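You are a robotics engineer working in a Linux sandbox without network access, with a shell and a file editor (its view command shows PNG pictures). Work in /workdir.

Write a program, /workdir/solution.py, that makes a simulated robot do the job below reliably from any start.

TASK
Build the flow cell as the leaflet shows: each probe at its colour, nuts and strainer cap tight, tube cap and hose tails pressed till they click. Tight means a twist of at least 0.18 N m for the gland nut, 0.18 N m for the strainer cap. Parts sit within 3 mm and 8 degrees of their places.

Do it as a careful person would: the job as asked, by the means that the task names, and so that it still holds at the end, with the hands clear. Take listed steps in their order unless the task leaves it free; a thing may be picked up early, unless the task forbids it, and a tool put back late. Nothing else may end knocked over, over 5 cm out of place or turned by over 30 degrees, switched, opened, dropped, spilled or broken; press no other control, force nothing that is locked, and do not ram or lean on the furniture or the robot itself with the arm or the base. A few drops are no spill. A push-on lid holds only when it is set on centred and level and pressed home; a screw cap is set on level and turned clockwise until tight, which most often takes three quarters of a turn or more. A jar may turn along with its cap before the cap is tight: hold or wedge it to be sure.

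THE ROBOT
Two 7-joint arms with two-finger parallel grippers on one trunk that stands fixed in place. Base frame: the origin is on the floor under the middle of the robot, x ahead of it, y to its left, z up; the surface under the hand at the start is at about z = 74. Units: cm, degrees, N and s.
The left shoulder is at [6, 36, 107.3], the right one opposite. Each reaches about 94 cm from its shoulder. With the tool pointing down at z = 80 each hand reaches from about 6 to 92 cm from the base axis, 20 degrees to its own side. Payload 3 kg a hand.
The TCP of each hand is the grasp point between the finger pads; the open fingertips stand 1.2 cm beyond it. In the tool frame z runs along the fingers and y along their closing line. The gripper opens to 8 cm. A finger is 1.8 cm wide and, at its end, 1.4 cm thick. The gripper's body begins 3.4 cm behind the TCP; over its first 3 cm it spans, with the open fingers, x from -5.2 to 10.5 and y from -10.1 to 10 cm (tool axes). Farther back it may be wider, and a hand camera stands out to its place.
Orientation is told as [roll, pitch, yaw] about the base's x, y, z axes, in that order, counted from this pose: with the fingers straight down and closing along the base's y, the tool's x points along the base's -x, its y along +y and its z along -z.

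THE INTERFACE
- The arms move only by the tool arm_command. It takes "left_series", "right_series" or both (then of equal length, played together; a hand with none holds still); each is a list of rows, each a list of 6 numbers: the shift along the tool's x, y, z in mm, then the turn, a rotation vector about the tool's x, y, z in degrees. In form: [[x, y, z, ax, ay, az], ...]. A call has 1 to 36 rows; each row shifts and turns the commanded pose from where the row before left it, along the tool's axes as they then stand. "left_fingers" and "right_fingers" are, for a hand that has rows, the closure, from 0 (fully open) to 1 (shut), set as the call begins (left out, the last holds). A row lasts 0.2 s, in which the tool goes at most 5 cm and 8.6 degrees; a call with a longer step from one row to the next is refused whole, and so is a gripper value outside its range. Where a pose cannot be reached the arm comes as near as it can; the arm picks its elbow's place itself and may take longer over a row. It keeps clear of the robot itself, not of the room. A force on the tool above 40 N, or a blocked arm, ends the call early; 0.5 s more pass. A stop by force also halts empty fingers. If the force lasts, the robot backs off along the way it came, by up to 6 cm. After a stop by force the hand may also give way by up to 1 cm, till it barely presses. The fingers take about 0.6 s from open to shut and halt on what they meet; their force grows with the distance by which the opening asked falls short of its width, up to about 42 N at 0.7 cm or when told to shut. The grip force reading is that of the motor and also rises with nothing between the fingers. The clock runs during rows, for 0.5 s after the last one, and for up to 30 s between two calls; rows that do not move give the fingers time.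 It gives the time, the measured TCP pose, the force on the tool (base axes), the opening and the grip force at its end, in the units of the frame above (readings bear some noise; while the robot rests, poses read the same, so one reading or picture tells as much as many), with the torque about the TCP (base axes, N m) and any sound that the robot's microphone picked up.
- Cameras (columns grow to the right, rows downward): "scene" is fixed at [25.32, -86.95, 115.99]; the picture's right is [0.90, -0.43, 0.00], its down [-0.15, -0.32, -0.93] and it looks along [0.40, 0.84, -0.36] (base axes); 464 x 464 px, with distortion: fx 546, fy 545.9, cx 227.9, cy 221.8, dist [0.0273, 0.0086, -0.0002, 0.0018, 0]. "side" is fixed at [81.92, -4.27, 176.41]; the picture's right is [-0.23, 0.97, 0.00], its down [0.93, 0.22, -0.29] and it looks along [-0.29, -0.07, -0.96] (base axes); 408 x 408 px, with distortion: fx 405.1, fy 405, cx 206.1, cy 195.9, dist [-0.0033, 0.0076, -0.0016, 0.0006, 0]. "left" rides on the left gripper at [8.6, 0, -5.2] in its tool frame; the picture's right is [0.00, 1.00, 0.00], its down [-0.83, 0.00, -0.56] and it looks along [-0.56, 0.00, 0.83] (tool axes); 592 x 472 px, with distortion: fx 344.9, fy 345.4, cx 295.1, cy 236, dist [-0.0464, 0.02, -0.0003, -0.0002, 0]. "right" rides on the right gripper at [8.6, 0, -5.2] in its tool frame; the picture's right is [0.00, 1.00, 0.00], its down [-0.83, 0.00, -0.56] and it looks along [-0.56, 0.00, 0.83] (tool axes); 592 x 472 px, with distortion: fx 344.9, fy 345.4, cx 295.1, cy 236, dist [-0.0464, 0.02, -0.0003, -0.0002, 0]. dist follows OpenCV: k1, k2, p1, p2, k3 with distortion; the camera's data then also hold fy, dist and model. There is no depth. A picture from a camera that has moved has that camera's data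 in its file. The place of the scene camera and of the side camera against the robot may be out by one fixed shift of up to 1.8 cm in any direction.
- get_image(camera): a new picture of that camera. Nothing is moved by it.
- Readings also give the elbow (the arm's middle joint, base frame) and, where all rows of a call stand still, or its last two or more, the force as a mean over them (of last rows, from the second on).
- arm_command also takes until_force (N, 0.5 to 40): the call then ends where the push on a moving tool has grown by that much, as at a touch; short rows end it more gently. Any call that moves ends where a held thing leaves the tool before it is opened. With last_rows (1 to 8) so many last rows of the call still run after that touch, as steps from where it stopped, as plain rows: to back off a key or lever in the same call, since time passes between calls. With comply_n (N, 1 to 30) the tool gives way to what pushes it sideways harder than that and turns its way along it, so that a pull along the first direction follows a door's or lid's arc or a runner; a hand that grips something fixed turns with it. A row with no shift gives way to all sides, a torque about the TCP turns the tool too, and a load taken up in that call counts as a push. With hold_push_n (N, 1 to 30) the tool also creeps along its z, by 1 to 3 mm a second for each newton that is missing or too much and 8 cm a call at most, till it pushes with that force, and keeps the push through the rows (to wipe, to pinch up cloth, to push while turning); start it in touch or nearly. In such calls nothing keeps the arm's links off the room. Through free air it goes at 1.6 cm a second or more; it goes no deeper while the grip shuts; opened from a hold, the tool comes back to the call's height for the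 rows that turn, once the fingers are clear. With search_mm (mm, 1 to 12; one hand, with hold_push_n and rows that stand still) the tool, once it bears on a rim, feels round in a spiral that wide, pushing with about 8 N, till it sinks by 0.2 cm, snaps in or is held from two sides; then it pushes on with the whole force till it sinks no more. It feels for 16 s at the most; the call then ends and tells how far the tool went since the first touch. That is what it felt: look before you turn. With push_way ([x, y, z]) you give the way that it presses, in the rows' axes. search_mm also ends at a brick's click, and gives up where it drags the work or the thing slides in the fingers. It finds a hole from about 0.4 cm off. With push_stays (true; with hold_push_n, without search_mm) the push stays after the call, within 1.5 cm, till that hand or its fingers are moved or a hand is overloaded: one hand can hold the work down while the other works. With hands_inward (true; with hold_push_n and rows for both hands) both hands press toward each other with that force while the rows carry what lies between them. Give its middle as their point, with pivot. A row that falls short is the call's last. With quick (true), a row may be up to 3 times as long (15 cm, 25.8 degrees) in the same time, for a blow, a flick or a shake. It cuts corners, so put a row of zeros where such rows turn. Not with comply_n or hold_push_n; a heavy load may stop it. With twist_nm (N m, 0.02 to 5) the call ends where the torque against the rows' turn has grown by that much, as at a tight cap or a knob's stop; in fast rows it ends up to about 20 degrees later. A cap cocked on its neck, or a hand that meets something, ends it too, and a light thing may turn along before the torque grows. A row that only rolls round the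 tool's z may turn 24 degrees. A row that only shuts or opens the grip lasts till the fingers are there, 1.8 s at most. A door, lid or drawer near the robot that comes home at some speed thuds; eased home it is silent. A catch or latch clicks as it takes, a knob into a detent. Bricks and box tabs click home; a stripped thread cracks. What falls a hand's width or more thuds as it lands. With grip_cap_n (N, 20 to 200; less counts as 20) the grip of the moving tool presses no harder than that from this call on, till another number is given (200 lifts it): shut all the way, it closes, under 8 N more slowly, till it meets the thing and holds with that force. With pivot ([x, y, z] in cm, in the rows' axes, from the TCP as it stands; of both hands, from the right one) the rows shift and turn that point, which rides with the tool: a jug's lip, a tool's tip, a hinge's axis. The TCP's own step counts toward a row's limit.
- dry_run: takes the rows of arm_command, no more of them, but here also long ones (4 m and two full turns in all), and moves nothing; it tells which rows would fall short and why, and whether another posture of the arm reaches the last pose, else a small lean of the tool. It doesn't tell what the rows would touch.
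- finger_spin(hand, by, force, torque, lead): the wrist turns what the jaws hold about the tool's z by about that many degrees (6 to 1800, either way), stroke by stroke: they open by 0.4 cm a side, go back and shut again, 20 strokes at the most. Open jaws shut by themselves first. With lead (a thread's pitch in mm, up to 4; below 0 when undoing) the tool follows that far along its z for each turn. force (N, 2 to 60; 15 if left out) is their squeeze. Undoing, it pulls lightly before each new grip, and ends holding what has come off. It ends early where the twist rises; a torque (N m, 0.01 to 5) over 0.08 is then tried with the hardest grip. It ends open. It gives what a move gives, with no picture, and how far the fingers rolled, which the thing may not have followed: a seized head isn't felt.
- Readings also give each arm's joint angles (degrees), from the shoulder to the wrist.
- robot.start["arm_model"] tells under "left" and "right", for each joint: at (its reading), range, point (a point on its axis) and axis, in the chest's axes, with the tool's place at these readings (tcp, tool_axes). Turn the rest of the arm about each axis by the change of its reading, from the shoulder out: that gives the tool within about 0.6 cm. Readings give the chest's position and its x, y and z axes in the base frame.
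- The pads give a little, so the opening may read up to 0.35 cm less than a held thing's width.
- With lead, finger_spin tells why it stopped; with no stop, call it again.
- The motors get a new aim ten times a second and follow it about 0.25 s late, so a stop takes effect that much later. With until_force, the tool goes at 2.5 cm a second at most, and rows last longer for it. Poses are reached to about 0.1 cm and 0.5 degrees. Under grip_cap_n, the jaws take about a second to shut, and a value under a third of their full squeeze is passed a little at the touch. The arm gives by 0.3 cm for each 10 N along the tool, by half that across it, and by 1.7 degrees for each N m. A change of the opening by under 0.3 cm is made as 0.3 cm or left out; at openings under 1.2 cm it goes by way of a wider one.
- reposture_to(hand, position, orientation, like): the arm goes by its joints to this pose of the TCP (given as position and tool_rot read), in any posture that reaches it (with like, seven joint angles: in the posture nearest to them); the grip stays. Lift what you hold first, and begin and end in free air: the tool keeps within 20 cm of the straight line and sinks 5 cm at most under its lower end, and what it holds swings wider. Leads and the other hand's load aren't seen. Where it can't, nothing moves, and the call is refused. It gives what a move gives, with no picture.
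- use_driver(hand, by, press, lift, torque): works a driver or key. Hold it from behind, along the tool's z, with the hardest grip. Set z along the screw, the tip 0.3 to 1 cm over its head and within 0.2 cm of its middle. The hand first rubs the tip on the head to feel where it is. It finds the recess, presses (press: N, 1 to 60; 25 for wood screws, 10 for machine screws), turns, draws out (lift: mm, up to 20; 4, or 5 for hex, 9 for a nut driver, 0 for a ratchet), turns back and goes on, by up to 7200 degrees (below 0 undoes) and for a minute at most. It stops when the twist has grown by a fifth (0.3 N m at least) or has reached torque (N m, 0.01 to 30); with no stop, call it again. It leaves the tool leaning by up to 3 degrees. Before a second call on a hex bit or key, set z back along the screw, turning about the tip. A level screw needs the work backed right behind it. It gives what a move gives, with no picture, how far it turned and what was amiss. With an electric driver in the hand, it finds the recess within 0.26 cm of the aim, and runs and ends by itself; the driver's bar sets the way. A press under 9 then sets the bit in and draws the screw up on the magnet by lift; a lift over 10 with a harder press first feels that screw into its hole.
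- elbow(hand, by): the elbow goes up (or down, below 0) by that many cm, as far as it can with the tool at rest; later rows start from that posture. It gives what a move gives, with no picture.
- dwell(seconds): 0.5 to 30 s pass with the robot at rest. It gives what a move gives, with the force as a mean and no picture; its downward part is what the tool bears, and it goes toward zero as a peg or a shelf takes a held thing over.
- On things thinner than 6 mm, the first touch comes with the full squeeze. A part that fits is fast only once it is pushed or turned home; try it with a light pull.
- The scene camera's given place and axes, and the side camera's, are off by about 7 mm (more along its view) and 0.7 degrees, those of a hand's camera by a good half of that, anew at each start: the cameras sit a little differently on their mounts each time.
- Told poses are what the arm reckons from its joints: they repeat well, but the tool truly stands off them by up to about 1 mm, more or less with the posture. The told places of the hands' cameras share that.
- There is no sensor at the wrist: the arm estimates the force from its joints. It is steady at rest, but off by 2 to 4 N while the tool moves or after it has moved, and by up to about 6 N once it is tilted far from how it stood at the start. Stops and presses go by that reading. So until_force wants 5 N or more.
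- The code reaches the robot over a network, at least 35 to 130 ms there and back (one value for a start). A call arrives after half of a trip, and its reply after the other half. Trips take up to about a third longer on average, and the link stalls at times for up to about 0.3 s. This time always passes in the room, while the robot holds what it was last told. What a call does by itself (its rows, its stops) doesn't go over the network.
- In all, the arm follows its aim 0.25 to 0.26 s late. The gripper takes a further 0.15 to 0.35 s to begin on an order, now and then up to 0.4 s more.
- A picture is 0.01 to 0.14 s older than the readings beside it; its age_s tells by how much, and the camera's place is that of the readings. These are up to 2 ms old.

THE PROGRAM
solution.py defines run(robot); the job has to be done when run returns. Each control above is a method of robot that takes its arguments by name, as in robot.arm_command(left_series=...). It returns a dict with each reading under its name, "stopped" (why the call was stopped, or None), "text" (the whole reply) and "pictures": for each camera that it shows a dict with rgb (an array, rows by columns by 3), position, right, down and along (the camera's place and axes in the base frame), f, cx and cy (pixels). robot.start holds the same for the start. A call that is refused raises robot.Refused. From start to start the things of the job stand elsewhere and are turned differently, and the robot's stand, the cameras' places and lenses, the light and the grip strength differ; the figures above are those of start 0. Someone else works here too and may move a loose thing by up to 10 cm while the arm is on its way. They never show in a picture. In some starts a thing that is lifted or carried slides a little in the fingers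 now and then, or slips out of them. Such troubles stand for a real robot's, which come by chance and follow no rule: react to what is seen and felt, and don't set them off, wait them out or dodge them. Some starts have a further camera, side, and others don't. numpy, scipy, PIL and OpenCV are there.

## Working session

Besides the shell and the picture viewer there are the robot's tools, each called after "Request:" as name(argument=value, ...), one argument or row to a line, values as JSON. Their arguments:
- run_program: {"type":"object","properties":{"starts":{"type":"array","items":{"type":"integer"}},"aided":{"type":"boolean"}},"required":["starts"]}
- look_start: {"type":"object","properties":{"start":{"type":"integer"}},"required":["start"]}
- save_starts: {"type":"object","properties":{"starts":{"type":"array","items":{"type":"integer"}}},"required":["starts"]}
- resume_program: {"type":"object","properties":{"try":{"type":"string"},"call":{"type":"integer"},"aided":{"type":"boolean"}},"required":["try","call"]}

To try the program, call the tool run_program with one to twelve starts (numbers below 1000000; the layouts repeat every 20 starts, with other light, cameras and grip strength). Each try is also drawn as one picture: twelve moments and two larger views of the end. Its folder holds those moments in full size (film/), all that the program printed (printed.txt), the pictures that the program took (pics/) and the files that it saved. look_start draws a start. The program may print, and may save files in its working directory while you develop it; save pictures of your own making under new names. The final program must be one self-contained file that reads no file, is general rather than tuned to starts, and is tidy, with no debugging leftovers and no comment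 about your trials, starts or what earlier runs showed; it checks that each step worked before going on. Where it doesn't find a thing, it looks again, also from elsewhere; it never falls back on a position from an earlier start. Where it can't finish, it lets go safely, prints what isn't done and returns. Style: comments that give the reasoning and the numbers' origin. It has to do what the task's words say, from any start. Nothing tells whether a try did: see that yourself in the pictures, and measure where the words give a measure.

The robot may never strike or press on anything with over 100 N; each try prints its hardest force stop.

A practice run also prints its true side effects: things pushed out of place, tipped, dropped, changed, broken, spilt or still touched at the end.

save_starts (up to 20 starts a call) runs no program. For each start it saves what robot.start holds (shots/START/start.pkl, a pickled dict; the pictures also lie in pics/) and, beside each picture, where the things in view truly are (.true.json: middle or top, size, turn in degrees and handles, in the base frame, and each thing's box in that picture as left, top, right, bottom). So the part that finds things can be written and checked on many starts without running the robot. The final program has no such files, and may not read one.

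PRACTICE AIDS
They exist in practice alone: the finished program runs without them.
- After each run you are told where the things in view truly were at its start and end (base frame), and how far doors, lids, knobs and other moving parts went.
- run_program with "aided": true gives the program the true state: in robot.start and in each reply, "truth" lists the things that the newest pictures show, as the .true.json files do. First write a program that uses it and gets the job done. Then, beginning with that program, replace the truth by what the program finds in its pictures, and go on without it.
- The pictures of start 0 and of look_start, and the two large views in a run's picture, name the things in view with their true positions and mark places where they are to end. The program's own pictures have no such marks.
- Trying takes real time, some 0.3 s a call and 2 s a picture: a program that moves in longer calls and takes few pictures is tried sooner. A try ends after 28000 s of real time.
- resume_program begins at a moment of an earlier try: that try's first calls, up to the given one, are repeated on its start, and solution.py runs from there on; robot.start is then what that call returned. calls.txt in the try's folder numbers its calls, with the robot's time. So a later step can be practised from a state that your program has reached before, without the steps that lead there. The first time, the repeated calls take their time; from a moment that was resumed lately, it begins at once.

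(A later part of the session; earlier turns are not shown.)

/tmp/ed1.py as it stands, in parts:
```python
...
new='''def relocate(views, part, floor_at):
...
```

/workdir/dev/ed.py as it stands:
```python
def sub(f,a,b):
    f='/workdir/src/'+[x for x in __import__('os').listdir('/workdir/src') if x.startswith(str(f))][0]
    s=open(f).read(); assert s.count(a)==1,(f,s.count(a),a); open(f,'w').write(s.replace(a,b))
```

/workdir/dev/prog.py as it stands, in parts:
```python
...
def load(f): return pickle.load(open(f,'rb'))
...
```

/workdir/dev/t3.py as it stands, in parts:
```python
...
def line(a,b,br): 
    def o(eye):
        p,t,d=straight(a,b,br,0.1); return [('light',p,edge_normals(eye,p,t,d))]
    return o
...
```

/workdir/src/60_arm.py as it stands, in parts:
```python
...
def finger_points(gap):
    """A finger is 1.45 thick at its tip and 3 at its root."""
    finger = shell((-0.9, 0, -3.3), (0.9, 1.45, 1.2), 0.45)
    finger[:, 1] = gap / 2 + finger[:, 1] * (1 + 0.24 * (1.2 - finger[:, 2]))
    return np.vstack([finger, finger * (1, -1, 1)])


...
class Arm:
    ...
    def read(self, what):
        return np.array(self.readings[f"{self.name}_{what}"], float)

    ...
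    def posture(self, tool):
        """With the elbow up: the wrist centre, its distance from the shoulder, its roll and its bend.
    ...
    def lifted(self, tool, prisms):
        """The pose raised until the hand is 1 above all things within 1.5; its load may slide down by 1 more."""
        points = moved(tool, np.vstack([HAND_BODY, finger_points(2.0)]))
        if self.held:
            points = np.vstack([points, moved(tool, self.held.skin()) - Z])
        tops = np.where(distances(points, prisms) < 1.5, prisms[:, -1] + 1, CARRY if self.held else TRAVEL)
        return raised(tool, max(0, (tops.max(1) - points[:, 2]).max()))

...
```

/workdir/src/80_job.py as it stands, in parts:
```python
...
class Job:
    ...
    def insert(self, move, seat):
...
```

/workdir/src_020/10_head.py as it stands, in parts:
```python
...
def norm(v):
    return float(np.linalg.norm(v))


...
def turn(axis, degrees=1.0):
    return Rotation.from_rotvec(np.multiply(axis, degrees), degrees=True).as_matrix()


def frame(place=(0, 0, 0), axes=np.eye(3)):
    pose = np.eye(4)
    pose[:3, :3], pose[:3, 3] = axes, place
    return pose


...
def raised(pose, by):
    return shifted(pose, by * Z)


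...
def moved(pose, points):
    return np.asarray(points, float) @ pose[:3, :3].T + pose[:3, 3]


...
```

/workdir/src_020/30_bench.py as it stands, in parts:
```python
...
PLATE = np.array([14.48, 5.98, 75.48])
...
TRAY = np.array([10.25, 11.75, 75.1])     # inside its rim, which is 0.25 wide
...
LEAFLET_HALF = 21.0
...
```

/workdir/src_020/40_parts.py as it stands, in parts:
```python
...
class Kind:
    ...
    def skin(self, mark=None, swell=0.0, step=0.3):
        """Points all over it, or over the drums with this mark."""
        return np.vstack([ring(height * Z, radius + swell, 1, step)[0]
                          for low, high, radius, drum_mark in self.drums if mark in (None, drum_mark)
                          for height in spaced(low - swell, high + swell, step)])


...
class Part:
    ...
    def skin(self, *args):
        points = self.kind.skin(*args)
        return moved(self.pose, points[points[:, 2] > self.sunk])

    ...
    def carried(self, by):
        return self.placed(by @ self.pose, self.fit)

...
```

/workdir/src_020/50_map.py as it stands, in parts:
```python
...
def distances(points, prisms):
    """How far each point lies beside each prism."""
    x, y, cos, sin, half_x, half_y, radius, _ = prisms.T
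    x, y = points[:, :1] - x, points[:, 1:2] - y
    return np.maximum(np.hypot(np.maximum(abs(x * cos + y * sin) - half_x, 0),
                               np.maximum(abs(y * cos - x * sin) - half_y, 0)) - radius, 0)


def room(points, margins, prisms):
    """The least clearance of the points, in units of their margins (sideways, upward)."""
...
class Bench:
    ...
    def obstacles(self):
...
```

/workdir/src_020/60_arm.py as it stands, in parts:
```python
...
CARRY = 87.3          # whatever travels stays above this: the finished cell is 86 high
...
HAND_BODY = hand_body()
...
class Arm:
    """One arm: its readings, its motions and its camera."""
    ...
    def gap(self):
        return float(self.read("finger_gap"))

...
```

```bash
cd /workdir; cat src/80_job.py
```

```text
# ------------------------------------------------------------------ the job

# Each arm's first pictures: the place (for the left arm), the distance, the yaw and the lean.
SURVEY = (((62, 42), 36, 0, 12), ((64, 36), 32, -75, 15), ((62, 20), 36, 0, 12), ((70, 2), 38, -15, 0))
# Its pictures of the block: the distance, the yaw, the lean and the fingers' opening.
CALIBRATION = ((26, 0, 10, 8), (24, -90, 10, 4), (20, -45, 5, 2))
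# Where a lost part is looked for; the pictures of neighbouring places overlap.
SEARCH = grid((50, 70), (-50, -25, 0, 25, 50), [TABLE])
# The TCP's height for turning: the tips are on the nut, and the palm is 0.3 above the probes.
TURNING = 82.25
PITCH = 0.15
DETOURS = 5     # for one seat; this keeps a wrong belief from holding up the job for ever


class Lost(Exception):
    """Something that the job needs is nowhere to be seen."""


class Job:
    """Each step is chosen from what is known then, so after a mishap the work simply goes on from there."""

    def __init__(self, robot):
        readings = dict(robot.start)
        self.robot, self.arms = robot, [Arm(robot, name, readings) for name in SIDE]
        self.arm = self.arms[0]      # the one at work; the other is parked
        self.bench, self.seats = Bench(), []
        self.doubts = []             # places where something may have moved
        self.misses = []             # parts that were not found or not caught where they were seen
        self.block_moved = False

    def planner(self, seat=None):
        return Planner(self.arms, self.bench, seat)

    def use(self, arm):
        for other in self.arms:
            if other is not arm:
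                other.park(self.bench.obstacles())
        self.arm = arm
        return arm

    def reach(self, arm, tool, **options):
        """Brings a hand to a pose, and lets it settle there."""
        self.use(arm).travel(tool, self.bench.obstacles(), still=2, **options)

    def look_from(self, arm, tool, **options):
        self.reach(arm, tool, **options)
        return arm.look()

    def looks_at(self, place, distance, count, leans=(12,)):
        arm, tools = self.planner().viewpoints(place, distance, count, leans)
        for tool in tools:
            view = self.look_from(arm, tool)
            yield view.without([arm.held.carried(view.tool)] if arm.held else [])

    # ............................................................. looking

    def survey(self, swivel):
        """Finds everything and calibrates both cameras; another swivel gives other viewpoints."""
        bench, wide, close, fits = self.bench, {}, {}, {}

        def look(arm, place, distance, yaw, lean, gap=8):
            tool = arm.within_reach(viewpoint(place, distance, arm.side * (yaw - swivel), lean))
            return self.look_from(arm, arm.lifted(tool, bench.obstacles()), gap=gap)

        for arm in self.arms:
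            wide[arm] = [look(arm, (x, arm.side * y, TABLE + 1), *how) for (x, y), *how in SURVEY]
        middle = [view for arm in self.arms for view in wide[arm][2:]]
        bench.leaflet = flat(*find_leaflet(middle).values)
        guess = spot_block([middle[:2], middle[2:]])
        for arm in reversed(self.arms):
            close[arm] = [look(arm, (*guess[:2], BAR[1][2]), *how) for how in CALIBRATION]
            mount, fit = calibrate(close[arm], guess)
            if fit.share < 0.75:
                mount, fit = calibrate(close[arm], find_block(close[arm]).values)
            if fit.share < 0.65 or norm(fit.values[:2] - guess[:2]) > 8:
                raise Failed(f"the {arm.name} camera does not see the block clearly where it was spotted")
            arm.mount, fits[arm] = mount, fit
        blocks = np.array([flat(*fit.values[:4]) for fit in fits.values()])
        if norm(blocks[0, :2, 3] - blocks[1, :2, 3]) > 0.8 or angle_between(*blocks[:, :3, 0]) > 3:
            raise Failed("the two cameras disagree on where the block is")
        agreed = blocks[:, :3, 3].mean(0) * (1, 1, 0)
        bench.block = flat(*agreed[:2], bearing(blocks[:, :3, 0].mean(0)))
        for arm, block in zip(fits, blocks):
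            change = agreed - block[:3, 3]
            arm.offset, arm.aim = arm.offset + change, shifted(arm.aim, change)
            for view in wide[arm] + close[arm]:
                view.tool = shifted(view.tool, change)
                view.set_mount(arm.mount)
        bench.leaflet = flat(*find_leaflet(middle).values)
        bench.trays = {arm.name: flat(*find_tray(wide[arm][:3], arm.name).values) for arm in self.arms}
        self.seats = leaflet_steps(label_colours(close[self.arm], bench.block))
        self.take_stock([view for views in wide.values() for view in views])

    def missing(self):
        """The parts that are still needed and whose place is not known."""
        known = self.bench.loose + [arm.held for arm in self.arms if arm.held]
        return (Counter(seat.kind for seat in self.seats if seat not in self.bench.fitted)
                - Counter(part.kind for part in known))

    def times_missed(self, part):
        return sum(miss.kind is part.kind and norm(miss.middle - part.middle) < 0.7 for miss in self.misses)

    def take_stock(self, views):
        """Brings the list of loose parts up to date, as far as these pictures show them."""
        bench, doubtful = self.bench, []
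        before, bench.loose = bench.loose, []
        for part in before:
            near = showing(views, part.middle)
            if again := relocate(near, part, bench.floor_at) if len(near) > 1 else part:
                bench.note(again)
            else:
                doubtful.append(part)
        # What was missed three times is something else that looks like a part.
        lookalikes = [part for part in self.misses if self.times_missed(part) > 2]
        for on_block in (False, True):
            bench.loose += find_parts(views, self.missing(), bench, bench.loose + lookalikes, on_block)
        # A part that shows neither here nor elsewhere may merely be hidden.
        for part in doubtful:
            if self.missing()[part.kind] and not any(map(part.coincides, bench.loose)):
                bench.note(part)

    def review(self, place):
        place = np.clip(place, (44, -58, TABLE + 1), (74, 58, TABLE + 1))
        self.take_stock(list(self.looks_at(place, 28, 3)))

    def search(self, kinds):
        """Looks all over the bench, from near the hand outward, until no part of these kinds is missing."""
        for place in sorted(SEARCH, key=lambda place: norm(place - self.arm.aim[:3, 3])):
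            if not any(self.missing()[kind] for kind in kinds):
                return
            self.review(place)

    def find_block_again(self):
        views = list(self.looks_at(self.bench.block[:3, 3] + TABLE * Z, 36, 2))
        fit = find_block(views)
        if fit.share < 0.45:
            raise Failed("the block is not to be seen")
        self.bench.move_block(flat(*fit.values))
        self.block_moved = False

    def register(self, view, seat):
        """Measures the seat in the very picture that guides the hand, so that the camera's errors cancel."""
        bench = self.bench
        block, fit = refit_block([view.without(bench.fitted.values())], bench.block, PORTS[seat.port][0])
        if fit.share < 0.4:
            self.block_moved = True
            raise Failed(f"only {fit.share:.0%} of the block's edges are where they were")
        bench.move_block(block)

    def seen_in(self, view, seat, depth):
        """The part that a picture shows in a seat, or up to depth above it."""
        self.register(view.without([seat.expected(self.bench)]), seat)
        if seat.kind is NUT:
            # From 5 up, the probe stands out of the nut and hides its bore.
            view = view.without([replace(self.bench.fitted[seat.mate], sunk=5.0)])
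        return find_in_port([view], seat.expected(self.bench), depth)

    def inspect(self, seat):
        """Looks whether the part that was let go at a seat is in it."""
        kind, bench = seat.kind, self.bench
        middle = seat.expected(bench).middle
        if kind is FLOAT:
            # It shows only from straight above, through the tube's mouth.
            views, depth = self.looks_at(middle, 19, 2, (28.5,)), 0
        else:
            views, depth = self.looks_at(middle, 19, 2), seat.entry - seat.home
            if norm((self.arm.aim[:3, 3] - middle)[:2]) < 3:
                views = chain([self.arm.look()], views)
        part = None
        for view in views:
            part = self.seen_in(view, seat, depth) or part
            # The task allows 0.3; a thread or a catch takes a part in from somewhat higher.
            limit = seat.let_go + 0.4 if seat.finish else seat.home + 0.3
            if part and (kind is FLOAT or part.at(0)[2] < limit):
                bench.fitted[seat] = part if seat.finish else seat.settled(part)
                seat.visited, seat.done = False, not seat.finish
                return
        seat.visited = False
        if part:
            bench.note(part)
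            raise Failed(f"it stands {part.at(0)[2] - seat.home:.1f} cm too high")
        raise Failed("it is not to be seen in its place", near=middle)

    # ............................................................ handling

    def choose_and_fetch(self, seat):
        """Takes up a part for the seat, or first one that is in the way or about to be shut in."""
        planner = self.planner(seat)
        parts = [part for part in self.bench.loose if part.kind is seat.kind]
        move = planner.fetching(parts, self.arms)
        if seat.detours < DETOURS:
            for other in planner.shut_in(self.seats) if move.arm else planner.blockers(parts):
                aside = self.planner().fetching([other], self.arms)
                if aside.arm:
                    seat.detours += 1
                    return self.fetch(aside, None)
        if move.arm:
            return self.fetch(move, seat)
        move = cheapest(*map(planner.dragging, parts))
        if not move.arm:
            raise Failed(f"there is no room to take the {seat.kind.name}", near=parts[0].middle)
        seat.hopes.append(move.part.middle)
        self.drag(move)

    def drag(self, move):
        """Draws a part away from a wall with the shut fingertips; where it ends up has to be seen."""
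        arm = move.arm
        self.bench.forget(move.part)
        self.doubts.append(move.part.middle)
        self.reach(arm, raised(move.tool, 3.5), gap=0, grip_cap_n=20)
        arm.lower(raised(move.tool, -0.15), 0.25, 6)
        arm.lower(shifted(arm.aim, move.stroke - 0.1 * Z), 0.5, 18)     # 0.1 deeper keeps up the pressure
        arm.go(raised(arm.aim, 3), step=1.5)

    def fetch(self, move, seat):
        arm, seen, bench = move.arm, move.part, self.bench
        yaw = yaw_and_lean(move.tool)[0]
        views = []
        if seen.lying or seen.fit and seen.fit.share < 0.5:
            # From one side alone, its slope cannot be told.
            side = min((arm.lifted(viewpoint(seen.middle, 18, yaw + way, 12), bench.obstacles())
                        for way in (-70, 70)), key=arm.strain)
            views += [self.look_from(arm, side)] if arm.strain(side) < np.inf else []
        views.append(self.look_from(arm, raised(move.tool, 5), gap=move.gap))
        # A part that was found again just where the close look had missed it is believed.
        part = relocate(views, seen, bench.floor_at) or (seen if self.times_missed(seen) else None)
        bench.forget(seen)
        if part is None:
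            self.misses.append(seen)
            raise Failed(f"the {seen.kind.name} is no longer where it was", near=seen.middle)
        bench.note(part)
        move = self.planner(seat).fetching([part], [arm], (yaw, yaw - 8, yaw + 8))
        if not move.arm:
            raise Failed(f"the {part.kind.name} cannot be taken from this side")
        self.reach(arm, raised(move.tool, 3.5), gap=move.gap)
        bench.forget(part)
        try:
            short = arm.lower(move.tool, 0.5, 10)
            held = move.held.carried(frame(moved(inverse(arm.pose), move.tool[:3, 3]) * (1, 0, 1)))
            if short > 0.35 or not contact(held)[0]:
                raise Failed(f"the hand met something on its way down to the {part.kind.name}")
            arm.grip(held)
        except Failed as trouble:
            self.misses.append(part)
            raise Failed(str(trouble), near=part.middle) from None
        arm.go(raised(arm.aim, 2.5), arm.lifted(raised(arm.aim, 2.5), bench.obstacles()), step=2.5)

    def deliver(self, arm, seat):
        """Takes the part in a hand one step on: into its seat, to the other hand, or onto the bench."""
        arm.go(arm.lifted(arm.aim, self.bench.obstacles()), still=1)
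        arm.held = refit_held(arm.look(), arm.held)
        # After two setbacks the part may not be held as the picture suggests; a new grasp settles that.
        wanted = arm.held.kind is seat.kind and arm.setbacks < 2
        move = self.planner(seat if wanted else None).onward(arm, arm.held)
        if move.arm is arm and not arm.held.fit and seat.detours < DETOURS:
            print(f"At {seat}: it is not seen to hang in the fingers as it should, so it is taken anew")
            seat.detours += 1
            self.put_down(arm)
        elif move.arm is arm:
            self.insert(move, seat)
        elif move.arm:
            self.hand_over(arm, move)
        else:
            self.put_down(arm)

    def put_down(self, arm):
        move = self.planner(seat_for(arm.held, self.seats)).setting_down(arm, arm.held)
        if not move.arm:
            raise Failed(f"there is no room to put the {arm.held.kind.name} down")
        self.reach(arm, raised(move.tool, 2))
        arm.lower(raised(move.tool, -0.4), 0.2, 6)
        arm.release(move.gap)
        self.bench.note(move.part)
        arm.go(raised(arm.aim, 3), step=1.5)

    def hand_over(self, giver, move):
        taker, new = move.arm, move.held
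        yaw, lean = yaw_and_lean(move.tool)
        view = self.look_from(giver, meeting_pose(giver, -2 * lean))
        giver.held = refit_held(view, move.part)
        top = new.kind.length
        if norm(giver.held.at(top) - move.part.at(top)) > 0.35:
            return     # it has slid, so the handover is planned anew
        part = giver.held.carried(view.tool)

        def taking(back):
            return carrying(new, top, part.at(top), yaw, lean) @ frame(-back * Z)

        self.arm = taker
        taker.travel(taking(12), self.bench.obstacles(), gap=move.gap)
        try:
            taker.go(taking(3.5), step=2.5, still=2)
            # The taker's own camera measures the end that stands out of the giver's fingers.
            end = replace(part, sunk=new.kind.tips - 0.3)
            end = refit([taker.look()], end, (0.15, 0.15, 0.15, 2, 2), (8, 5, 3, 2), top)
            part = replace(end, sunk=-1.0) if end.fit.share > 0.4 else part
            if taker.lower(taking(0), 0.4) > 0.3:
                raise Failed("the hands met too early")
            held = part.carried(inverse(taker.pose))
            taker.grip(held.placed(along(held.at(0) * (1, 0, 1), held.axis * (1, 0, 1))))
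            giver.release(giver.gap + 1.5)
        finally:
            empty = taker if giver.held else giver
            empty.go(empty.aim @ frame(-9 * Z), step=2)
            self.arm = giver if giver.held else taker
        self.use(taker)

    def check_mate(self, view, seat):
        """Measures the part that the seat's own goes on: it has some play, or may have been knocked out."""
        fitted = self.bench.fitted
        mate = refit([view], fitted[seat.mate], (0.06, 0.06, 0.05, 1, 1), (6, 4, 3, 2), seat.mate.sunk)
        if mate.fit.share > 0.35:
            fitted[seat.mate] = seat.mate.settled(mate)
        elif mate.fit.share < 0.28 and seat.detours < DETOURS:
            seat.detours += 2
            for other in self.seats:
                if seat.mate in (other, other.mate) and fitted.pop(other, None):
                    other.done, other.visited = False, True
            raise Failed(f"the {mate.kind.name} is no longer to be seen in its place")

    def line_up(self, move, seat):
        """Brings a held part just over its opening, by sight; gives the move that is left."""
        arm, yaw = move.arm, yaw_and_lean(move.tool)[0]
        arm.held = move.held

        def over(rise):
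            return shifted(move.tool, seat.place(self.bench, seat.entry + rise) - moved(move.tool, move.held.at(0)))

        for place in self.planner(seat).lane(arm.held.carried(arm.aim).middle):
            tool = arm.lifted(shifted(move.tool, place - moved(move.tool, move.held.at(0))), self.bench.obstacles())
            if arm.strain(tool) < np.inf:
                arm.travel(tool, self.bench.obstacles())
        for attempt, rise in enumerate((2.5, 0.45, 0.45, 0.45)):
            if attempt > 1:
                arm.go(over(1.2))     # the joints stick: a small step sideways alone is not followed
            view = self.look_from(arm, over(rise), **({"until_force": 12} if attempt else {}))
            arm.held = refit_held(view, arm.held)
            view = view.without([arm.held.carried(view.tool)])
            self.register(view, seat)
            if seat.mate and attempt == 0:
                self.check_mate(view, seat)
            move = self.planner(seat).seating(arm, arm.held, [yaw])
            if not move.arm:
                raise Failed("it has shifted in the fingers")
            miss = inverse(view.tool) @ over(rise)
            if attempt and norm((over(rise) - view.tool)[:2, 3]) < 0.07 and angle_between(miss[:3, 2], Z) < 1.5:
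                break
        return move

    def insert(self, move, seat):
        arm = move.arm
        try:
            move = self.line_up(move, seat)
        finally:
            # A part that slips out just over its seat may fall straight in.
            seat.visited = not arm.held and norm((arm.aim - move.tool)[:2, 3]) < 3
        seat.visited, arm.heard = True, ""
        # It aims 0.15 too deep, so that the part is felt to bear. A stop 0.3 early is a rim.
        for force in (8, 10, 13):
            if arm.lower(raised(move.tool, -0.15), 0.25, force) < 0.45:
                break
            # Feeling about would only drag a probe's seal along.
            if seat.kind not in PROBES.values():
                arm.feel_in()
        else:
            seat.visited = False
            raise Failed(f"it sticks {(arm.aim - move.tool)[2, 3]:.1f} cm short of its seat")
        seat.felt, seat.turned = True, 0.0
        if seat.finish == "click" and moved(move.tool, move.held.at(0))[2] < seat.let_go + 0.05:
            arm.press()
        arm.release(move.gap)
        if seat.finish == "click" and arm.clicked:
            self.bench.fitted[seat], seat.visited, seat.done = seat.expected(self.bench), False, True
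        arm.go(raised(arm.aim, 5), step=2.5, still=1)

    def press_home(self, seat):
        """Presses a part that has not clicked yet with the shut fingertips."""
        move = self.planner(seat).pressing()
        if move.arm:
            arm = move.arm
            self.register(self.look_from(arm, raised(move.tool, 4), gap=0, grip_cap_n=20), seat)
            self.reach(arm, raised(move.tool, 1))
            arm.heard = ""
            arm.lower(raised(move.tool, -0.8), 0.2)
            arm.press()
            arm.go(raised(arm.aim, 4), step=2.5, still=1)
            seat.done = arm.clicked
        if not seat.done:
            raise Failed("it did not click")

    def tighten(self, seat):
        """Turns a nut or cap clockwise, stroke by stroke, until two strokes in a row meet a firm twist.

        The stop is set to 0.5 N m, as the torque reading wanders by 0.2; that is well over the 0.18
        asked for. Fingers that slip before it still twist harder than 0.18, so the turning also
        ends after 1800 degrees: the thread is three turns long.
        """
        arm, low, high = self.planner(seat).turning(TURNING)
        if not arm:
            raise Failed("there is no room to turn it")
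        kind, bench = seat.kind, self.bench
        gap = 2 * kind.radius + 1.1

        def start(rise):
            return frame(replace(seat, mate=None).place(bench, TURNING + rise), tool_axes(high, 0))

        self.register(self.look_from(arm, start(4), gap=gap), seat)
        self.reach(arm, start(2))
        if arm.lower(start(0.15), 0.4, 10) > 0.35:
            raise Failed("the hand met something on its way down to it")
        stops, most = 0, seat.turned + 1800
        while True:
            arm.grip(top_hold(kind, 0, kind.length - 0.8))
            try:
                before = arm.unwrapped_yaw(arm.pose)
                # The stop comes late in fast rows, so they slow down toward the thread's end.
                stopped = arm.roll(high - low, 24 if seat.turned < 500 and not stops else 12, PITCH, twist_nm=0.5)
                stroke = before - arm.unwrapped_yaw(arm.pose)
            finally:
                arm.release(gap)
            seat.turned += stroke
            stops = (stops + 1 if stroke < 70 else 1) if stopped else 0
            if stops == 2 or seat.turned > most:
                break
            arm.roll(-stroke)
            arm.go(start(0.15 if seat.turned < 500 else 0.05), still=1)
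        arm.go(raised(arm.aim, 5), step=2.5, still=2)
        part = self.seen_in(arm.look(), seat, 1.0)
        # The whole thread is only 0.45 long. After a firm stop past its second turn, the picture need
        # only show that the part is still on; otherwise it has to show that it is down.
        if part is None or part.at(0)[2] > seat.home + (0.4 if stops == 2 and seat.turned > 720 else 0.2):
            raise Failed(f"it is not seen to be down after {seat.turned:.0f} degrees")
        bench.fitted[seat], seat.done = seat.settled(part), True

    # .......................................................... the sequence

    def advance(self, seat):
        """One step toward finishing a seat."""
        holders = [arm for arm in self.arms if arm.held]
        if self.block_moved:
            self.find_block_again()
        elif holders:
            self.deliver(self.use(holders[0]), seat)
        elif seat in self.bench.fitted:
            try:
                (self.tighten if seat.finish == "turn" else self.press_home)(seat)
            finally:
                if not seat.done:
                    del self.bench.fitted[seat]
                    seat.visited = True
        elif seat.visited:
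            self.inspect(seat)
        elif self.doubts:
            self.review(self.doubts.pop())
        elif any(part.kind is seat.kind for part in self.bench.loose):
            self.choose_and_fetch(seat)
        else:
            self.recover_lost(seat)

    def recover_lost(self, seat):
        count = self.missing()[seat.kind]
        self.search([seat.kind])
        if self.missing()[seat.kind] < count:
            return
        if seat.felt:
            print(f"{seat} was felt to go in and is nowhere else, but no picture confirms it.")
            self.bench.fitted[seat], seat.done = seat.expected(self.bench), not seat.finish
        elif self.misses:
            self.misses.clear()
        else:
            raise Lost(f"no {seat.kind.name} is to be seen on the bench")

    def attempt(self, what, step, *arguments):
        """Runs a step. If it fails, notes how and where, and gives False."""
        try:
            step(*arguments)
            return True
        except (Failed, self.robot.Refused) as trouble:
            print(f"{what}: {trouble}")
            for arm in self.arms:
                arm.aim = arm.pose
            self.arm.mishaps.append(self.arm.aim)
            self.arm.setbacks += 1
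            if getattr(trouble, "near", None) is not None:
                self.doubts.append(np.array(trouble.near))
            return False

    def build(self):
        if not any(self.attempt("Survey", self.survey, swivel) for swivel in (0, 15, 30)):
            raise Lost("the block is not to be seen clearly")
        # A part whose place is unknown could be knocked over.
        self.attempt("Search", self.search, KINDS)
        steps = Counter()
        while seat := next((seat for seat in self.seats if not seat.done), None):
            steps[seat] += 1
            if steps[seat] > 45:     # a seat takes 3 to 5 steps, and a mishap as many again
                raise Lost(f"{seat} could not be finished")
            self.attempt(f"At {seat}", self.advance, seat)

    def stand_back(self):
        for arm in self.arms:
            for _ in range(3):
                if arm.held:
                    self.attempt("Letting go", self.put_down, arm)
        for arm in sorted(self.arms, key=lambda arm: arm is not self.arm):
            self.attempt("Parking", arm.park, self.bench.obstacles())


def run(robot):
    job = Job(robot)
    try:
        job.build()
    except Exception as reason:     # whatever it is, the hands must still let go and stand back
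        print(f"Stopping: {reason}.")
    job.stand_back()
    undone = [str(seat) for seat in job.seats if not seat.done] if job.seats else ["everything"]
    print("Not done: " + "; ".join(undone) if undone else "The flow cell is built.")
```

```bash
cd /workdir; cat dev/mock.py dev/two.sh dev/hook.py
```

```text
"""kinematic mock with patched vision: python3 dev/mock.py 20 30 [fault rate] [seed] [v]"""
from prog import *
import io,contextlib,traceback
PP={**load('dev/parts20.pkl'),**load('dev/parts30.pkl')}; K={k.name:k for k in KINDS}
RATE=float(sys.argv[3]) if len(sys.argv)>3 else 0; SEED=int(sys.argv[4]) if len(sys.argv)>4 else 0; VERB=len(sys.argv)>5
class FV:
    def __init__(s,pic,mount,gap,offset=0.): s.tool=shifted(pic['tool'],offset); s.set_mount(mount); s.hand=pic['hand']
    def set_mount(s,m): s.pose=s.tool@m; s.eye=s.pose[:3,3]
    def without(s,p): list(p); return s
    def sees(s,pts):
        c=moved(inverse(s.pose),pts); return (c[:,2]>1)&(abs(c[:,0])<.84*c[:,2])&(abs(c[:,1])<.67*c[:,2])
class World:
    class Refused(Exception): pass
    def __init__(w,s):
        w.rng=np.random.default_rng(s+1000*SEED); w.B=bench_of(s); w.B.loose=[Part(K[n],p) for n,p in PP[s]]; w.seats=leaflet_steps(['blue','yellow','red'])
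        st=start(s); w.T={h:Arm(None,h,st).pose for h in SIDE}; w.gap={h:8. for h in SIDE}; w.held={h:None for h in SIDE}; w.t=0; w.force={h:np.zeros(3) for h in SIDE}
        w.turned=Counter(); w.clicked=set(); w.log=[]; w.pics=0; w.joints={h:HOME_JOINTS for h in SIDE}; w.start=w.reply(None); w.sink=0
    def reply(w,stopped,**k):
        o=dict(stopped=stopped,text=str(stopped),time_s=w.t,**k)
        for h in SIDE:
            o[h+'_position']=w.T[h][:3,3]+w.rng.normal(0,.01,3); o[h+'_tool_rot']=Rotation.from_matrix(w.T[h][:3,:3]@FINGERS_DOWN).as_euler('xyz',degrees=True)
            o[h+'_finger_gap']=w.gap[h]; o[h+'_ft_torque']=[0,0,0]; o[h+'_finger_force']=0; o[h+'_ft_force']=w.force[h]+w.rng.normal(0,.5,3); o[h+'_joint angles']=w.joints[h]
        return o
    def get_image(w,camera): w.pics+=1; return dict(pictures={camera:dict(tool=w.T[camera].copy(),hand=camera)})
    def seat_under(w,p):
        if p.kind.alike and p.axis[2]<0: p=p.reversed()
        for q in w.seats:
            if q.kind is p.kind and q not in w.B.fitted and norm((q.place(w.B,80)-p.at(0))[:2])<.3 and p.axis[2]>.98 and (not q.mate or q.mate in w.B.fitted): return q,p
        return None,p
    def land(w,p,spread):
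        q,p=w.seat_under(p)
        if q and (p.at(0)[2]<q.entry or q in w.clicked):
            w.B.fitted[q]=Part(p.kind,frame(q.place(w.B,q.home if p.kind is FLOAT or q in w.clicked else 79.33 if p.kind is NUT else q.let_go))); return
        k=p.kind; tip=np.degrees(np.arctan2(k.drums[0][2],k.length/2))
        for i in range(200):
            m=p.middle+w.rng.normal(0,spread+i*.05,3); ax=p.axis if spread<.5 else unit(w.rng.normal(0,1,3))
            ax=Z if angle_between(ax,Z)<tip else -Z if k.stubby and angle_between(ax,-Z)<tip else unit(ax*(1,1,0))
            if k.alike and ax[2]<0: ax=Z
            m[2]=w.B.floor_at(m)+(k.length/2 if ax[2] else k.radius); n=Part(k,along(m-k.length/2*ax,ax))
            if m[0]>44 and room(n.skin()+.03*Z,(1,1),w.B.obstacles())>0.005: break
        w.B.loose.append(n)
    def fingers(w,h,g):
        if g>w.gap[h]+.1 and w.held[h]:
            p=w.held[h]; w.held[h]=None
            if isinstance(p,Part) and not any(w.held.values()): w.land(p.carried(w.T[h]),.03)
        if w.held[h]: return
        if g<w.gap[h]:
            o=[x for x in SIDE if x!=h][0]
            for tag,p in [(p,p) for p in w.B.loose]+list(w.B.fitted.items())[::-1]+([(None,w.held[o].carried(w.T[o]))] if isinstance(w.held[o],Part) else []):
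                q=p.carried(inverse(w.T[h])); hh=np.clip((.5*Z-q.at(0))@q.axis,0,q.kind.length)
                if endwise(q): hh=q.kind.length/2
                if abs(q.at(hh)[1])>w.gap[h]/2 or norm(q.at(hh)[::2])>2: continue
                ax=Y*np.sign(q.axis[1]) if endwise(q) else unit(q.axis*(1,0,1)); q=q.placed(along(q.at(hh)*(1,0,1)-hh*ax,ax))
                if contact(q)[1]>0 and contact(q)[0]>g:
                    w.gap[h]=contact(q)[0]-.05
                    if isinstance(tag,Seat): w.held[h]=tag
                    else:
                        w.held[h]=q
                        if tag: w.B.loose.remove(tag)
                    return
        w.gap[h]=g
    def arm_command(w,**k):
        h='left' if 'left_series' in k else 'right'; rows=k[h+'_series']; heard={}; assert 1<=len(rows)<=36; stop=None
        for r in rows:
            if norm(r[:3])>50 or norm(r[3:])>(24 if norm(r[3:5])<1e-9 else 8.6): raise w.Refused('long row')
        if h+'_fingers' in k: w.fingers(h,8*(1-k[h+'_fingers']))
        if 'search_mm' in k: w.T[h]=raised(w.T[h],-.3); w.t+=4; w.free=True; return w.reply('sank')
        rim=w.rng.random()<.3+RATE
        for r in rows:
            w.t+=.2; old=w.T[h]; new=old@frame(np.array(r[:3])/10,turn(r[3:])); p=w.held[h]
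            if isinstance(p,Seat):
                w.turned[p]+=r[5]; w.B.fitted[p]=Part(p.kind,frame(p.place(w.B,p.home+.43*max(0,1-w.turned[p]/1000))))
                if w.turned[p]>1000: w.T[h]=new; stop='torque'; break
            floor=None; q=None
            if isinstance(p,Part):
                q,n=w.seat_under(p.carried(new)); o=p.carried(old); low=n.skin()[:,2].min()
                floor=(q.home if q in w.clicked or q.kind is FLOAT else 79.33 if q.kind is NUT else q.let_go) if q else w.B.floor_at(n.middle)
                if q and rim and 'until_force' in k and o.skin()[:,2].min()>q.entry-.05 and q.kind not in PROBES.values(): floor=q.entry
            elif w.gap[h]<.3:
                low=moved(new,finger_points(0.))[:,2].min()
                for s,f in w.B.fitted.items():
                    if s.finish=='click' and norm((f.middle-new[:3,3])[:2])<1.5: q,floor=s,f.at(f.kind.length)[2]
            w.force[h]=np.zeros(3)
            if floor is not None and low<floor-1e-3:
                new=raised(new,floor-low)
                if 'until_force' in k: w.T[h]=new; stop='force'; w.sink=0; break
                w.sink+=floor-low; w.force[h]=Z*33*w.sink
                if q and q.finish=='click' and w.sink>.65 and w.rng.random()>3*RATE and q not in w.clicked:
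                    w.clicked.add(q); heard=dict(heard='snap'); w.force[h]*=0
                    if q in w.B.fitted: w.B.fitted[q]=q.expected(w.B)
            w.T[h]=new
            if new[2,3]<92 or new[0,3]>66:
                c=room(moved(new,np.vstack([HAND_BODY,finger_points(round(w.gap[h]+.1,1))])),(1,1),w.B.obstacles())
                if c==0 and not p and w.gap[h]>.3:
                    w.log.append(f'HIT {h}{new[:3,3].round(0)}' if 'until_force' not in k else 'touch'); w.T[h]=old; stop='blocked'; break
            if Arm(None,h,w.start).posture(new)[1]>72: w.log.append(f'REACH{new[:3,3].round(0)}')
            if isinstance(p,Part) and norm(r[:3])>15 and sum(map(bool,w.held.values()))==1 and w.rng.random()<RATE/12:
                if w.rng.random()<.5: w.held[h]=None; w.gap[h]=0; w.land(p.carried(new),3); w.log.append('slip:'+p.kind.name); stop='left the tool'; break
                n=p.carried(frame(-new[2,:3]*w.rng.uniform(.1,.5)*(1,0,1)))
                if contact(n)[1]>.2 and contact(n)[0]==contact(p)[0]: w.held[h]=n; w.log.append('slide')
            if not p and w.rng.random()<RATE/10 and r[2]>3:
                for n in w.B.loose:
                    if norm(n.middle-new[:3,3])<9: w.B.loose.remove(n); w.land(n,4 if n.lying else .49); w.log.append('moved:'+n.kind.name); break
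        w.t+=.6; return w.reply(stop,**heard)
def patch(w):
    F=lambda v=None:Fit(np.array(v if v is not None else []),90,100); xyy=lambda T:[*T[:2,3],bearing(T[:3,0])]
    seen=lambda vs,p:any(v.sees(p.middle[None])[0] for v in vs)
    noisy=lambda p:Part(p.kind,shifted(p.pose,w.rng.normal(0,.02,3)),F())
    P.View=FV; P.find_leaflet=lambda v:F(xyy(w.B.leaflet)); P.find_block=lambda v:F(xyy(w.B.block)); P.find_tray=lambda v,s:F(xyy(w.B.trays[s]))
    P.spot_block=lambda c:np.array(xyy(w.B.block)); P.calibrate=lambda v,b:(TOLD_MOUNT,F([*xyy(w.B.block),0])); P.label_colours=lambda v,b:['blue','yellow','red']
    def find_parts(vs,want,b,known,on):
        want=Counter(want); o=[]
        for p in w.B.loose:
            if want[p.kind]>0 and seen(vs,p) and all(norm(p.middle-q.middle)>.7 for q in known) and w.rng.random()>RATE/2: o.append(noisy(p)); want[p.kind]-=1
        return o
    P.find_parts=find_parts
    P.relocate=lambda vs,p,f:next((noisy(q) for q in w.B.loose if q.kind is p.kind and seen(vs,q) and norm(q.middle-p.middle)<1.5 and w.rng.random()>RATE/3),None)
    def held(v,h):
        q=w.held[v.hand]; q=q if q.axis@h.axis>0 else q.reversed(); return Part(q.kind,shifted(q.pose,w.rng.normal(0,.02,3)*(1,0,1)),F())
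    P.refit_held=held; P.refit=lambda vs,p,*a:p.placed(p.pose,F())
    def block(vs,b,near):
        assert vs[0].sees(moved(b,[near]))[0],'port out of view'; return w.B.block,F()
    P.refit_block=block
    P.find_in_port=lambda vs,p,d:next((noisy(q) for q in w.B.fitted.values() if q.kind is p.kind and seen(vs,q) and norm((q.middle-p.middle)[:2])<1 and w.rng.random()>RATE),None)
for s in range(int(sys.argv[1]),int(sys.argv[2])):
    w=World(s); patch(w); t0=time.time(); buf=io.StringIO()
    try:
        with contextlib.redirect_stdout(buf): P.run(w)
    except Exception: print(traceback.format_exc()[-900:])
    out=buf.getvalue().strip().split('\n'); ok=len(w.B.fitted)==16 and len(w.clicked)==3 and sum(t>1000 for t in w.turned.values())==4
    print(s-20,'OK' if ok else f'BAD {[str(q) for q in w.seats if q not in w.B.fitted]} {len(w.clicked)} {[round(t) for t in w.turned.values()]}',f'sim {w.t:.0f}s cpu {time.time()-t0:.0f}s pics {w.pics} msgs {len(out)-1}',dict(Counter(w.log)),out[-1][:100],flush=True)
    if VERB or not ok or (RATE==0 and len(out)>1): print('   '+'\n   '.join(f'{n}x {l}' for l,n in Counter(out[:-1]).items()))
#!/bin/bash
export OMP_NUM_THREADS=1 OPENBLAS_NUM_THREADS=1
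python3 $1 20 30 "${@:2}" > /tmp/a.txt 2>&1 & python3 $1 30 40 "${@:2}" > /tmp/b.txt 2>&1; wait; cat /tmp/a.txt /tmp/b.txt


# ---- dev hook (not part of the final program)
import pickle as _pk, traceback as _tb, time as _tm
np.set_printoptions(precision=2, suppress=True, linewidth=200)
_S = dict(n=0, t=0.0, job=None, truth=None)
def _log(*a):
    with open('log.txt', 'a') as f: print(f"{_S['n']:4d} {_S['t']:6.1f}", *a, file=f)
def _pp(p): return None if p is None else (p.kind.name, p.pose, p.sunk)
def _d(x):
    if isinstance(x, Part): return f"<{x.kind.name} {x.at(0)} ax{x.axis}" + (f" sh{x.fit.share:.2f}>" if x.fit else ">")
    if isinstance(x, Move): return f"[{x.cost:.1f} {x.arm.name} {x.tool[:3,3]} {yaw_and_lean(x.tool).round()} gap{x.gap:.1f}]" if x.arm else f"[{x.cost:.1f}]"
    if isinstance(x, Fit): return f"fit{x.values} sh{x.share:.2f}"
    if isinstance(x, Arm): return x.name
    if isinstance(x, (list, tuple)): return ' '.join(_d(y) for y in x)
    if isinstance(x, np.ndarray): return f"{x[:3,3]}" if x.shape == (4, 4) else str(x) if x.size < 5 else ''
    if isinstance(x, float): return f"{x:.2f}"
    return str(x) if isinstance(x, (Seat, int, str, type(None))) else ''
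class _Proxy:
    def __init__(s, r): s._r = r; s.start = r.start; s.Refused = r.Refused
    def __getattr__(s, name):
        def call(**k):
            o = getattr(s._r, name)(**k); _S['n'] += 1; _S['t'] = o.get('time_s', _S['t']); j = _S['job']
            if name == 'get_image':
                h = k['camera']; a = [a for a in j.arms if a.name == h][0]; b = j.bench
                _pk.dump(dict(pic={q: v for q, v in o['pictures'][h].items() if q != 'rgb'}, hand=h, gap=a.gap, mount=a.mount, offset=a.offset, held=_pp(a.held), truth=o.get('truth'),
                              block=b.block, leaflet=b.leaflet, trays=b.trays, loose=[_pp(p) for p in b.loose], fitted={j.seats.index(q): _pp(p) for q, p in b.fitted.items()}), open(f"look{_S['n']:04d}.pk", 'wb'))
                _log('  look', h, a.pose[:3, 3])
            elif name == 'arm_command':
                h = 'left' if 'left_series' in k else 'right'
                x = {q: v for q, v in k.items() if 'series' not in q and q != 'push_way'}
                _log('   ', h[0], len(k[h + '_series']), x or '', np.array(o[h + '_position']), np.array(o[h + '_tool_rot']), 'F', np.array(o[h + '_ft_force']), 'T', o[h + '_ft_torque'][2], 'g', o[h + '_finger_gap'], o[h + '_finger_force'], o.get('heard') or '', (o['stopped'] or '')[:110], 'OUT-OF-REACH' * ('out of reach' in o['text']))
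            else: _log('   ', name)
            return o
        return call
def _wrap(owner, name, before):
    f = owner[name] if isinstance(owner, dict) else getattr(owner, name)
    def g(*a, **k):
        if before: _log('>>', name, _d(a[1:]))
        try: r = f(*a, **k)
        except Failed as e:
            if before: _log('!!', name, e)
            raise
        if not before: _log('  =', name, _d(r))
        return r
    owner.__setitem__(name, g) if isinstance(owner, dict) else setattr(owner, name, g)
for _n in 'relocate refit_held refit_block find_in_port find_parts calibrate find_block find_tray find_leaflet label_colours'.split(): _wrap(globals(), _n, False)
for _n in 'survey review search inspect fetch put_down hand_over insert press_home tighten find_block_again'.split(): _wrap(Job, _n, True)
for _n in 'lower'.split(): _wrap(Arm, _n, False)
_init = Job.__init__
def _init2(s, r): _init(s, r); _S['job'] = s
Job.__init__ = _init2
_run = run
def run(robot):
    try: _run(_Proxy(robot))
    finally: print(f"sim {_S['t']:.0f}s calls {_S['n']} cpu {_tm.process_time():.0f}s")
_adv = Job.advance
def _adv2(s, seat):
    if _S['t'] > 1500: raise Lost('dev time limit')
    return _adv(s, seat)
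Job.advance = _adv2
```

```bash
cd /workdir; python3 - <<'E'
import sys
sys.path.insert(0,'dev')
from ed import sub
sub(60,"""        tops = np.where(distances(points, prisms) < 1.5, prisms[:, -1] + 1, CARRY if self.held else TRAVEL)
        return raised(tool, max(0, (tops.max(1) - points[:, 2]).max()))""",
"""        tops = np.where(distances(points, prisms) < 1.5, prisms[:, -1] + 1, 0)
        return raised(tool, max(0, (tops.max(1, initial=CARRY if self.held else TRAVEL) - points[:, 2]).max()))""")
s=open('dev/mock.py').read()
s=s.replace("""            if Arm(None,h,w.start).posture(new)[1]>72""","""            if isinstance(p,Part) and 'until_force' not in k and (norm((new-old)[:2,3])>.5 or norm(r[3:])>3):
                for u in (.25,.5,.75,1):
                    mid=old@frame(u*np.array(r[:3])/10,turn(u*np.array(r[3:])))
                    c=room(moved(mid,np.vstack([HAND_BODY,finger_points(round(w.gap[h]+.1,1)),p.skin()])),(1,1),w.B.obstacles())
                    if c<.6: w.log.append(f'CARRYCLOSE {h} {p.kind.name} {c:.2f} {new[:3,3].round(0)} step{norm((new-old)[:2,3]):.1f}'); break
                w.carry.append((h,p.kind.name,p.carried(new).middle,norm((new-old)[:3,3])))
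            if Arm(None,h,w.start).posture(new)[1]>72""")
s=s.replace("w.turned=Counter();","w.carry=[]; w.turned=Counter();")
s=s.replace("    print(s-20,'OK'","    import pickle; pickle.dump((w.B.block,w.B.leaflet,w.B.trays,w.carry),open(f'/tmp/carry{s}.pk','wb'))\n    print(s-20,'OK'")
open('dev/mock.py','w').write(s)
E
time dev/two.sh dev/mock.py 0
```

```text
0 OK sim 744s cpu 32s pics 108 msgs 0 {} The flow cell is built.
1 OK sim 738s cpu 33s pics 110 msgs 0 {} The flow cell is built.
2 OK sim 686s cpu 20s pics 107 msgs 0 {} The flow cell is built.
3 OK sim 707s cpu 22s pics 107 msgs 0 {} The flow cell is built.
4 OK sim 772s cpu 39s pics 115 msgs 0 {} The flow cell is built.
5 OK sim 687s cpu 23s pics 107 msgs 0 {} The flow cell is built.
6 OK sim 672s cpu 20s pics 103 msgs 0 {} The flow cell is built.
7 OK sim 664s cpu 23s pics 103 msgs 0 {} The flow cell is built.
8 OK sim 694s cpu 18s pics 107 msgs 0 {} The flow cell is built.
9 OK sim 699s cpu 19s pics 108 msgs 0 {} The flow cell is built.
10 OK sim 648s cpu 25s pics 103 msgs 0 {} The flow cell is built.
11 OK sim 734s cpu 26s pics 110 msgs 0 {} The flow cell is built.
12 OK sim 729s cpu 38s pics 111 msgs 0 {} The flow cell is built.
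13 OK sim 729s cpu 23s pics 111 msgs 0 {} The flow cell is built.
14 OK sim 716s cpu 22s pics 107 msgs 0 {} The flow cell is built.
15 OK sim 694s cpu 45s pics 106 msgs 0 {} The flow cell is built.
16 OK sim 722s cpu 45s pics 110 msgs 0 {} The flow cell is built.
17 OK sim 691s cpu 22s pics 107 msgs 0 {} The flow cell is built.
18 OK sim 737s cpu 21s pics 108 msgs 0 {} The flow cell is built.
19 OK sim 752s cpu 35s pics 109 msgs 0 {} The flow cell is built.
real	5m3.044s
user	8m28.268s
sys	0m35.415s
```

```bash
cd /workdir; cat > dev/t66.py <<'E'
from prog import *
import pickle
tiles=[]
for s in map(int,sys.argv[1:]):
    block,leaflet,trays,carry=pickle.load(open(f'/tmp/carry{s}.pk','rb'))
    S=5; im=np.full((60*S,130*S,3),255,np.uint8)
    px=lambda p:(int((65-p[1])*S),int((95-p[0])*S))
    def rect(T,hx,hy,c,x0=0):
        pts=moved(T,[(x0+hx,hy,0),(x0+hx,-hy,0),(x0-hx,-hy,0),(x0-hx,hy,0)]); cv2.polylines(im,[np.int32([px(p) for p in pts])],True,c,1)
    rect(block,*PLATE[:2],(0,0,0)); rect(leaflet,4,LEAFLET_HALF,(0,150,0),4)
    for t in trays.values(): rect(t,*TRAY[:2],(150,150,150))
    last=None
    for h,n,m,d in carry:
        z=m[2]; c=(255,0,0) if z<85 else (0,160,255) if z<90 else (0,0,255)
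        if last and last[1]==n and norm(last[2]-m)<7: cv2.line(im,px(last[2]),px(m),c,1)
        cv2.circle(im,px(m),1,c,-1); last=(h,n,m)
    cv2.putText(im,str(s-20),(5,15),0,.5,(0,0,0)); tiles.append(im)
cv2.imwrite('v/carry.png',np.vstack([np.hstack(tiles[i:i+2]) for i in range(0,len(tiles),2)]))
E
python3 dev/t66.py 20 21 23 24 26 32
```

```text
(no output)
```

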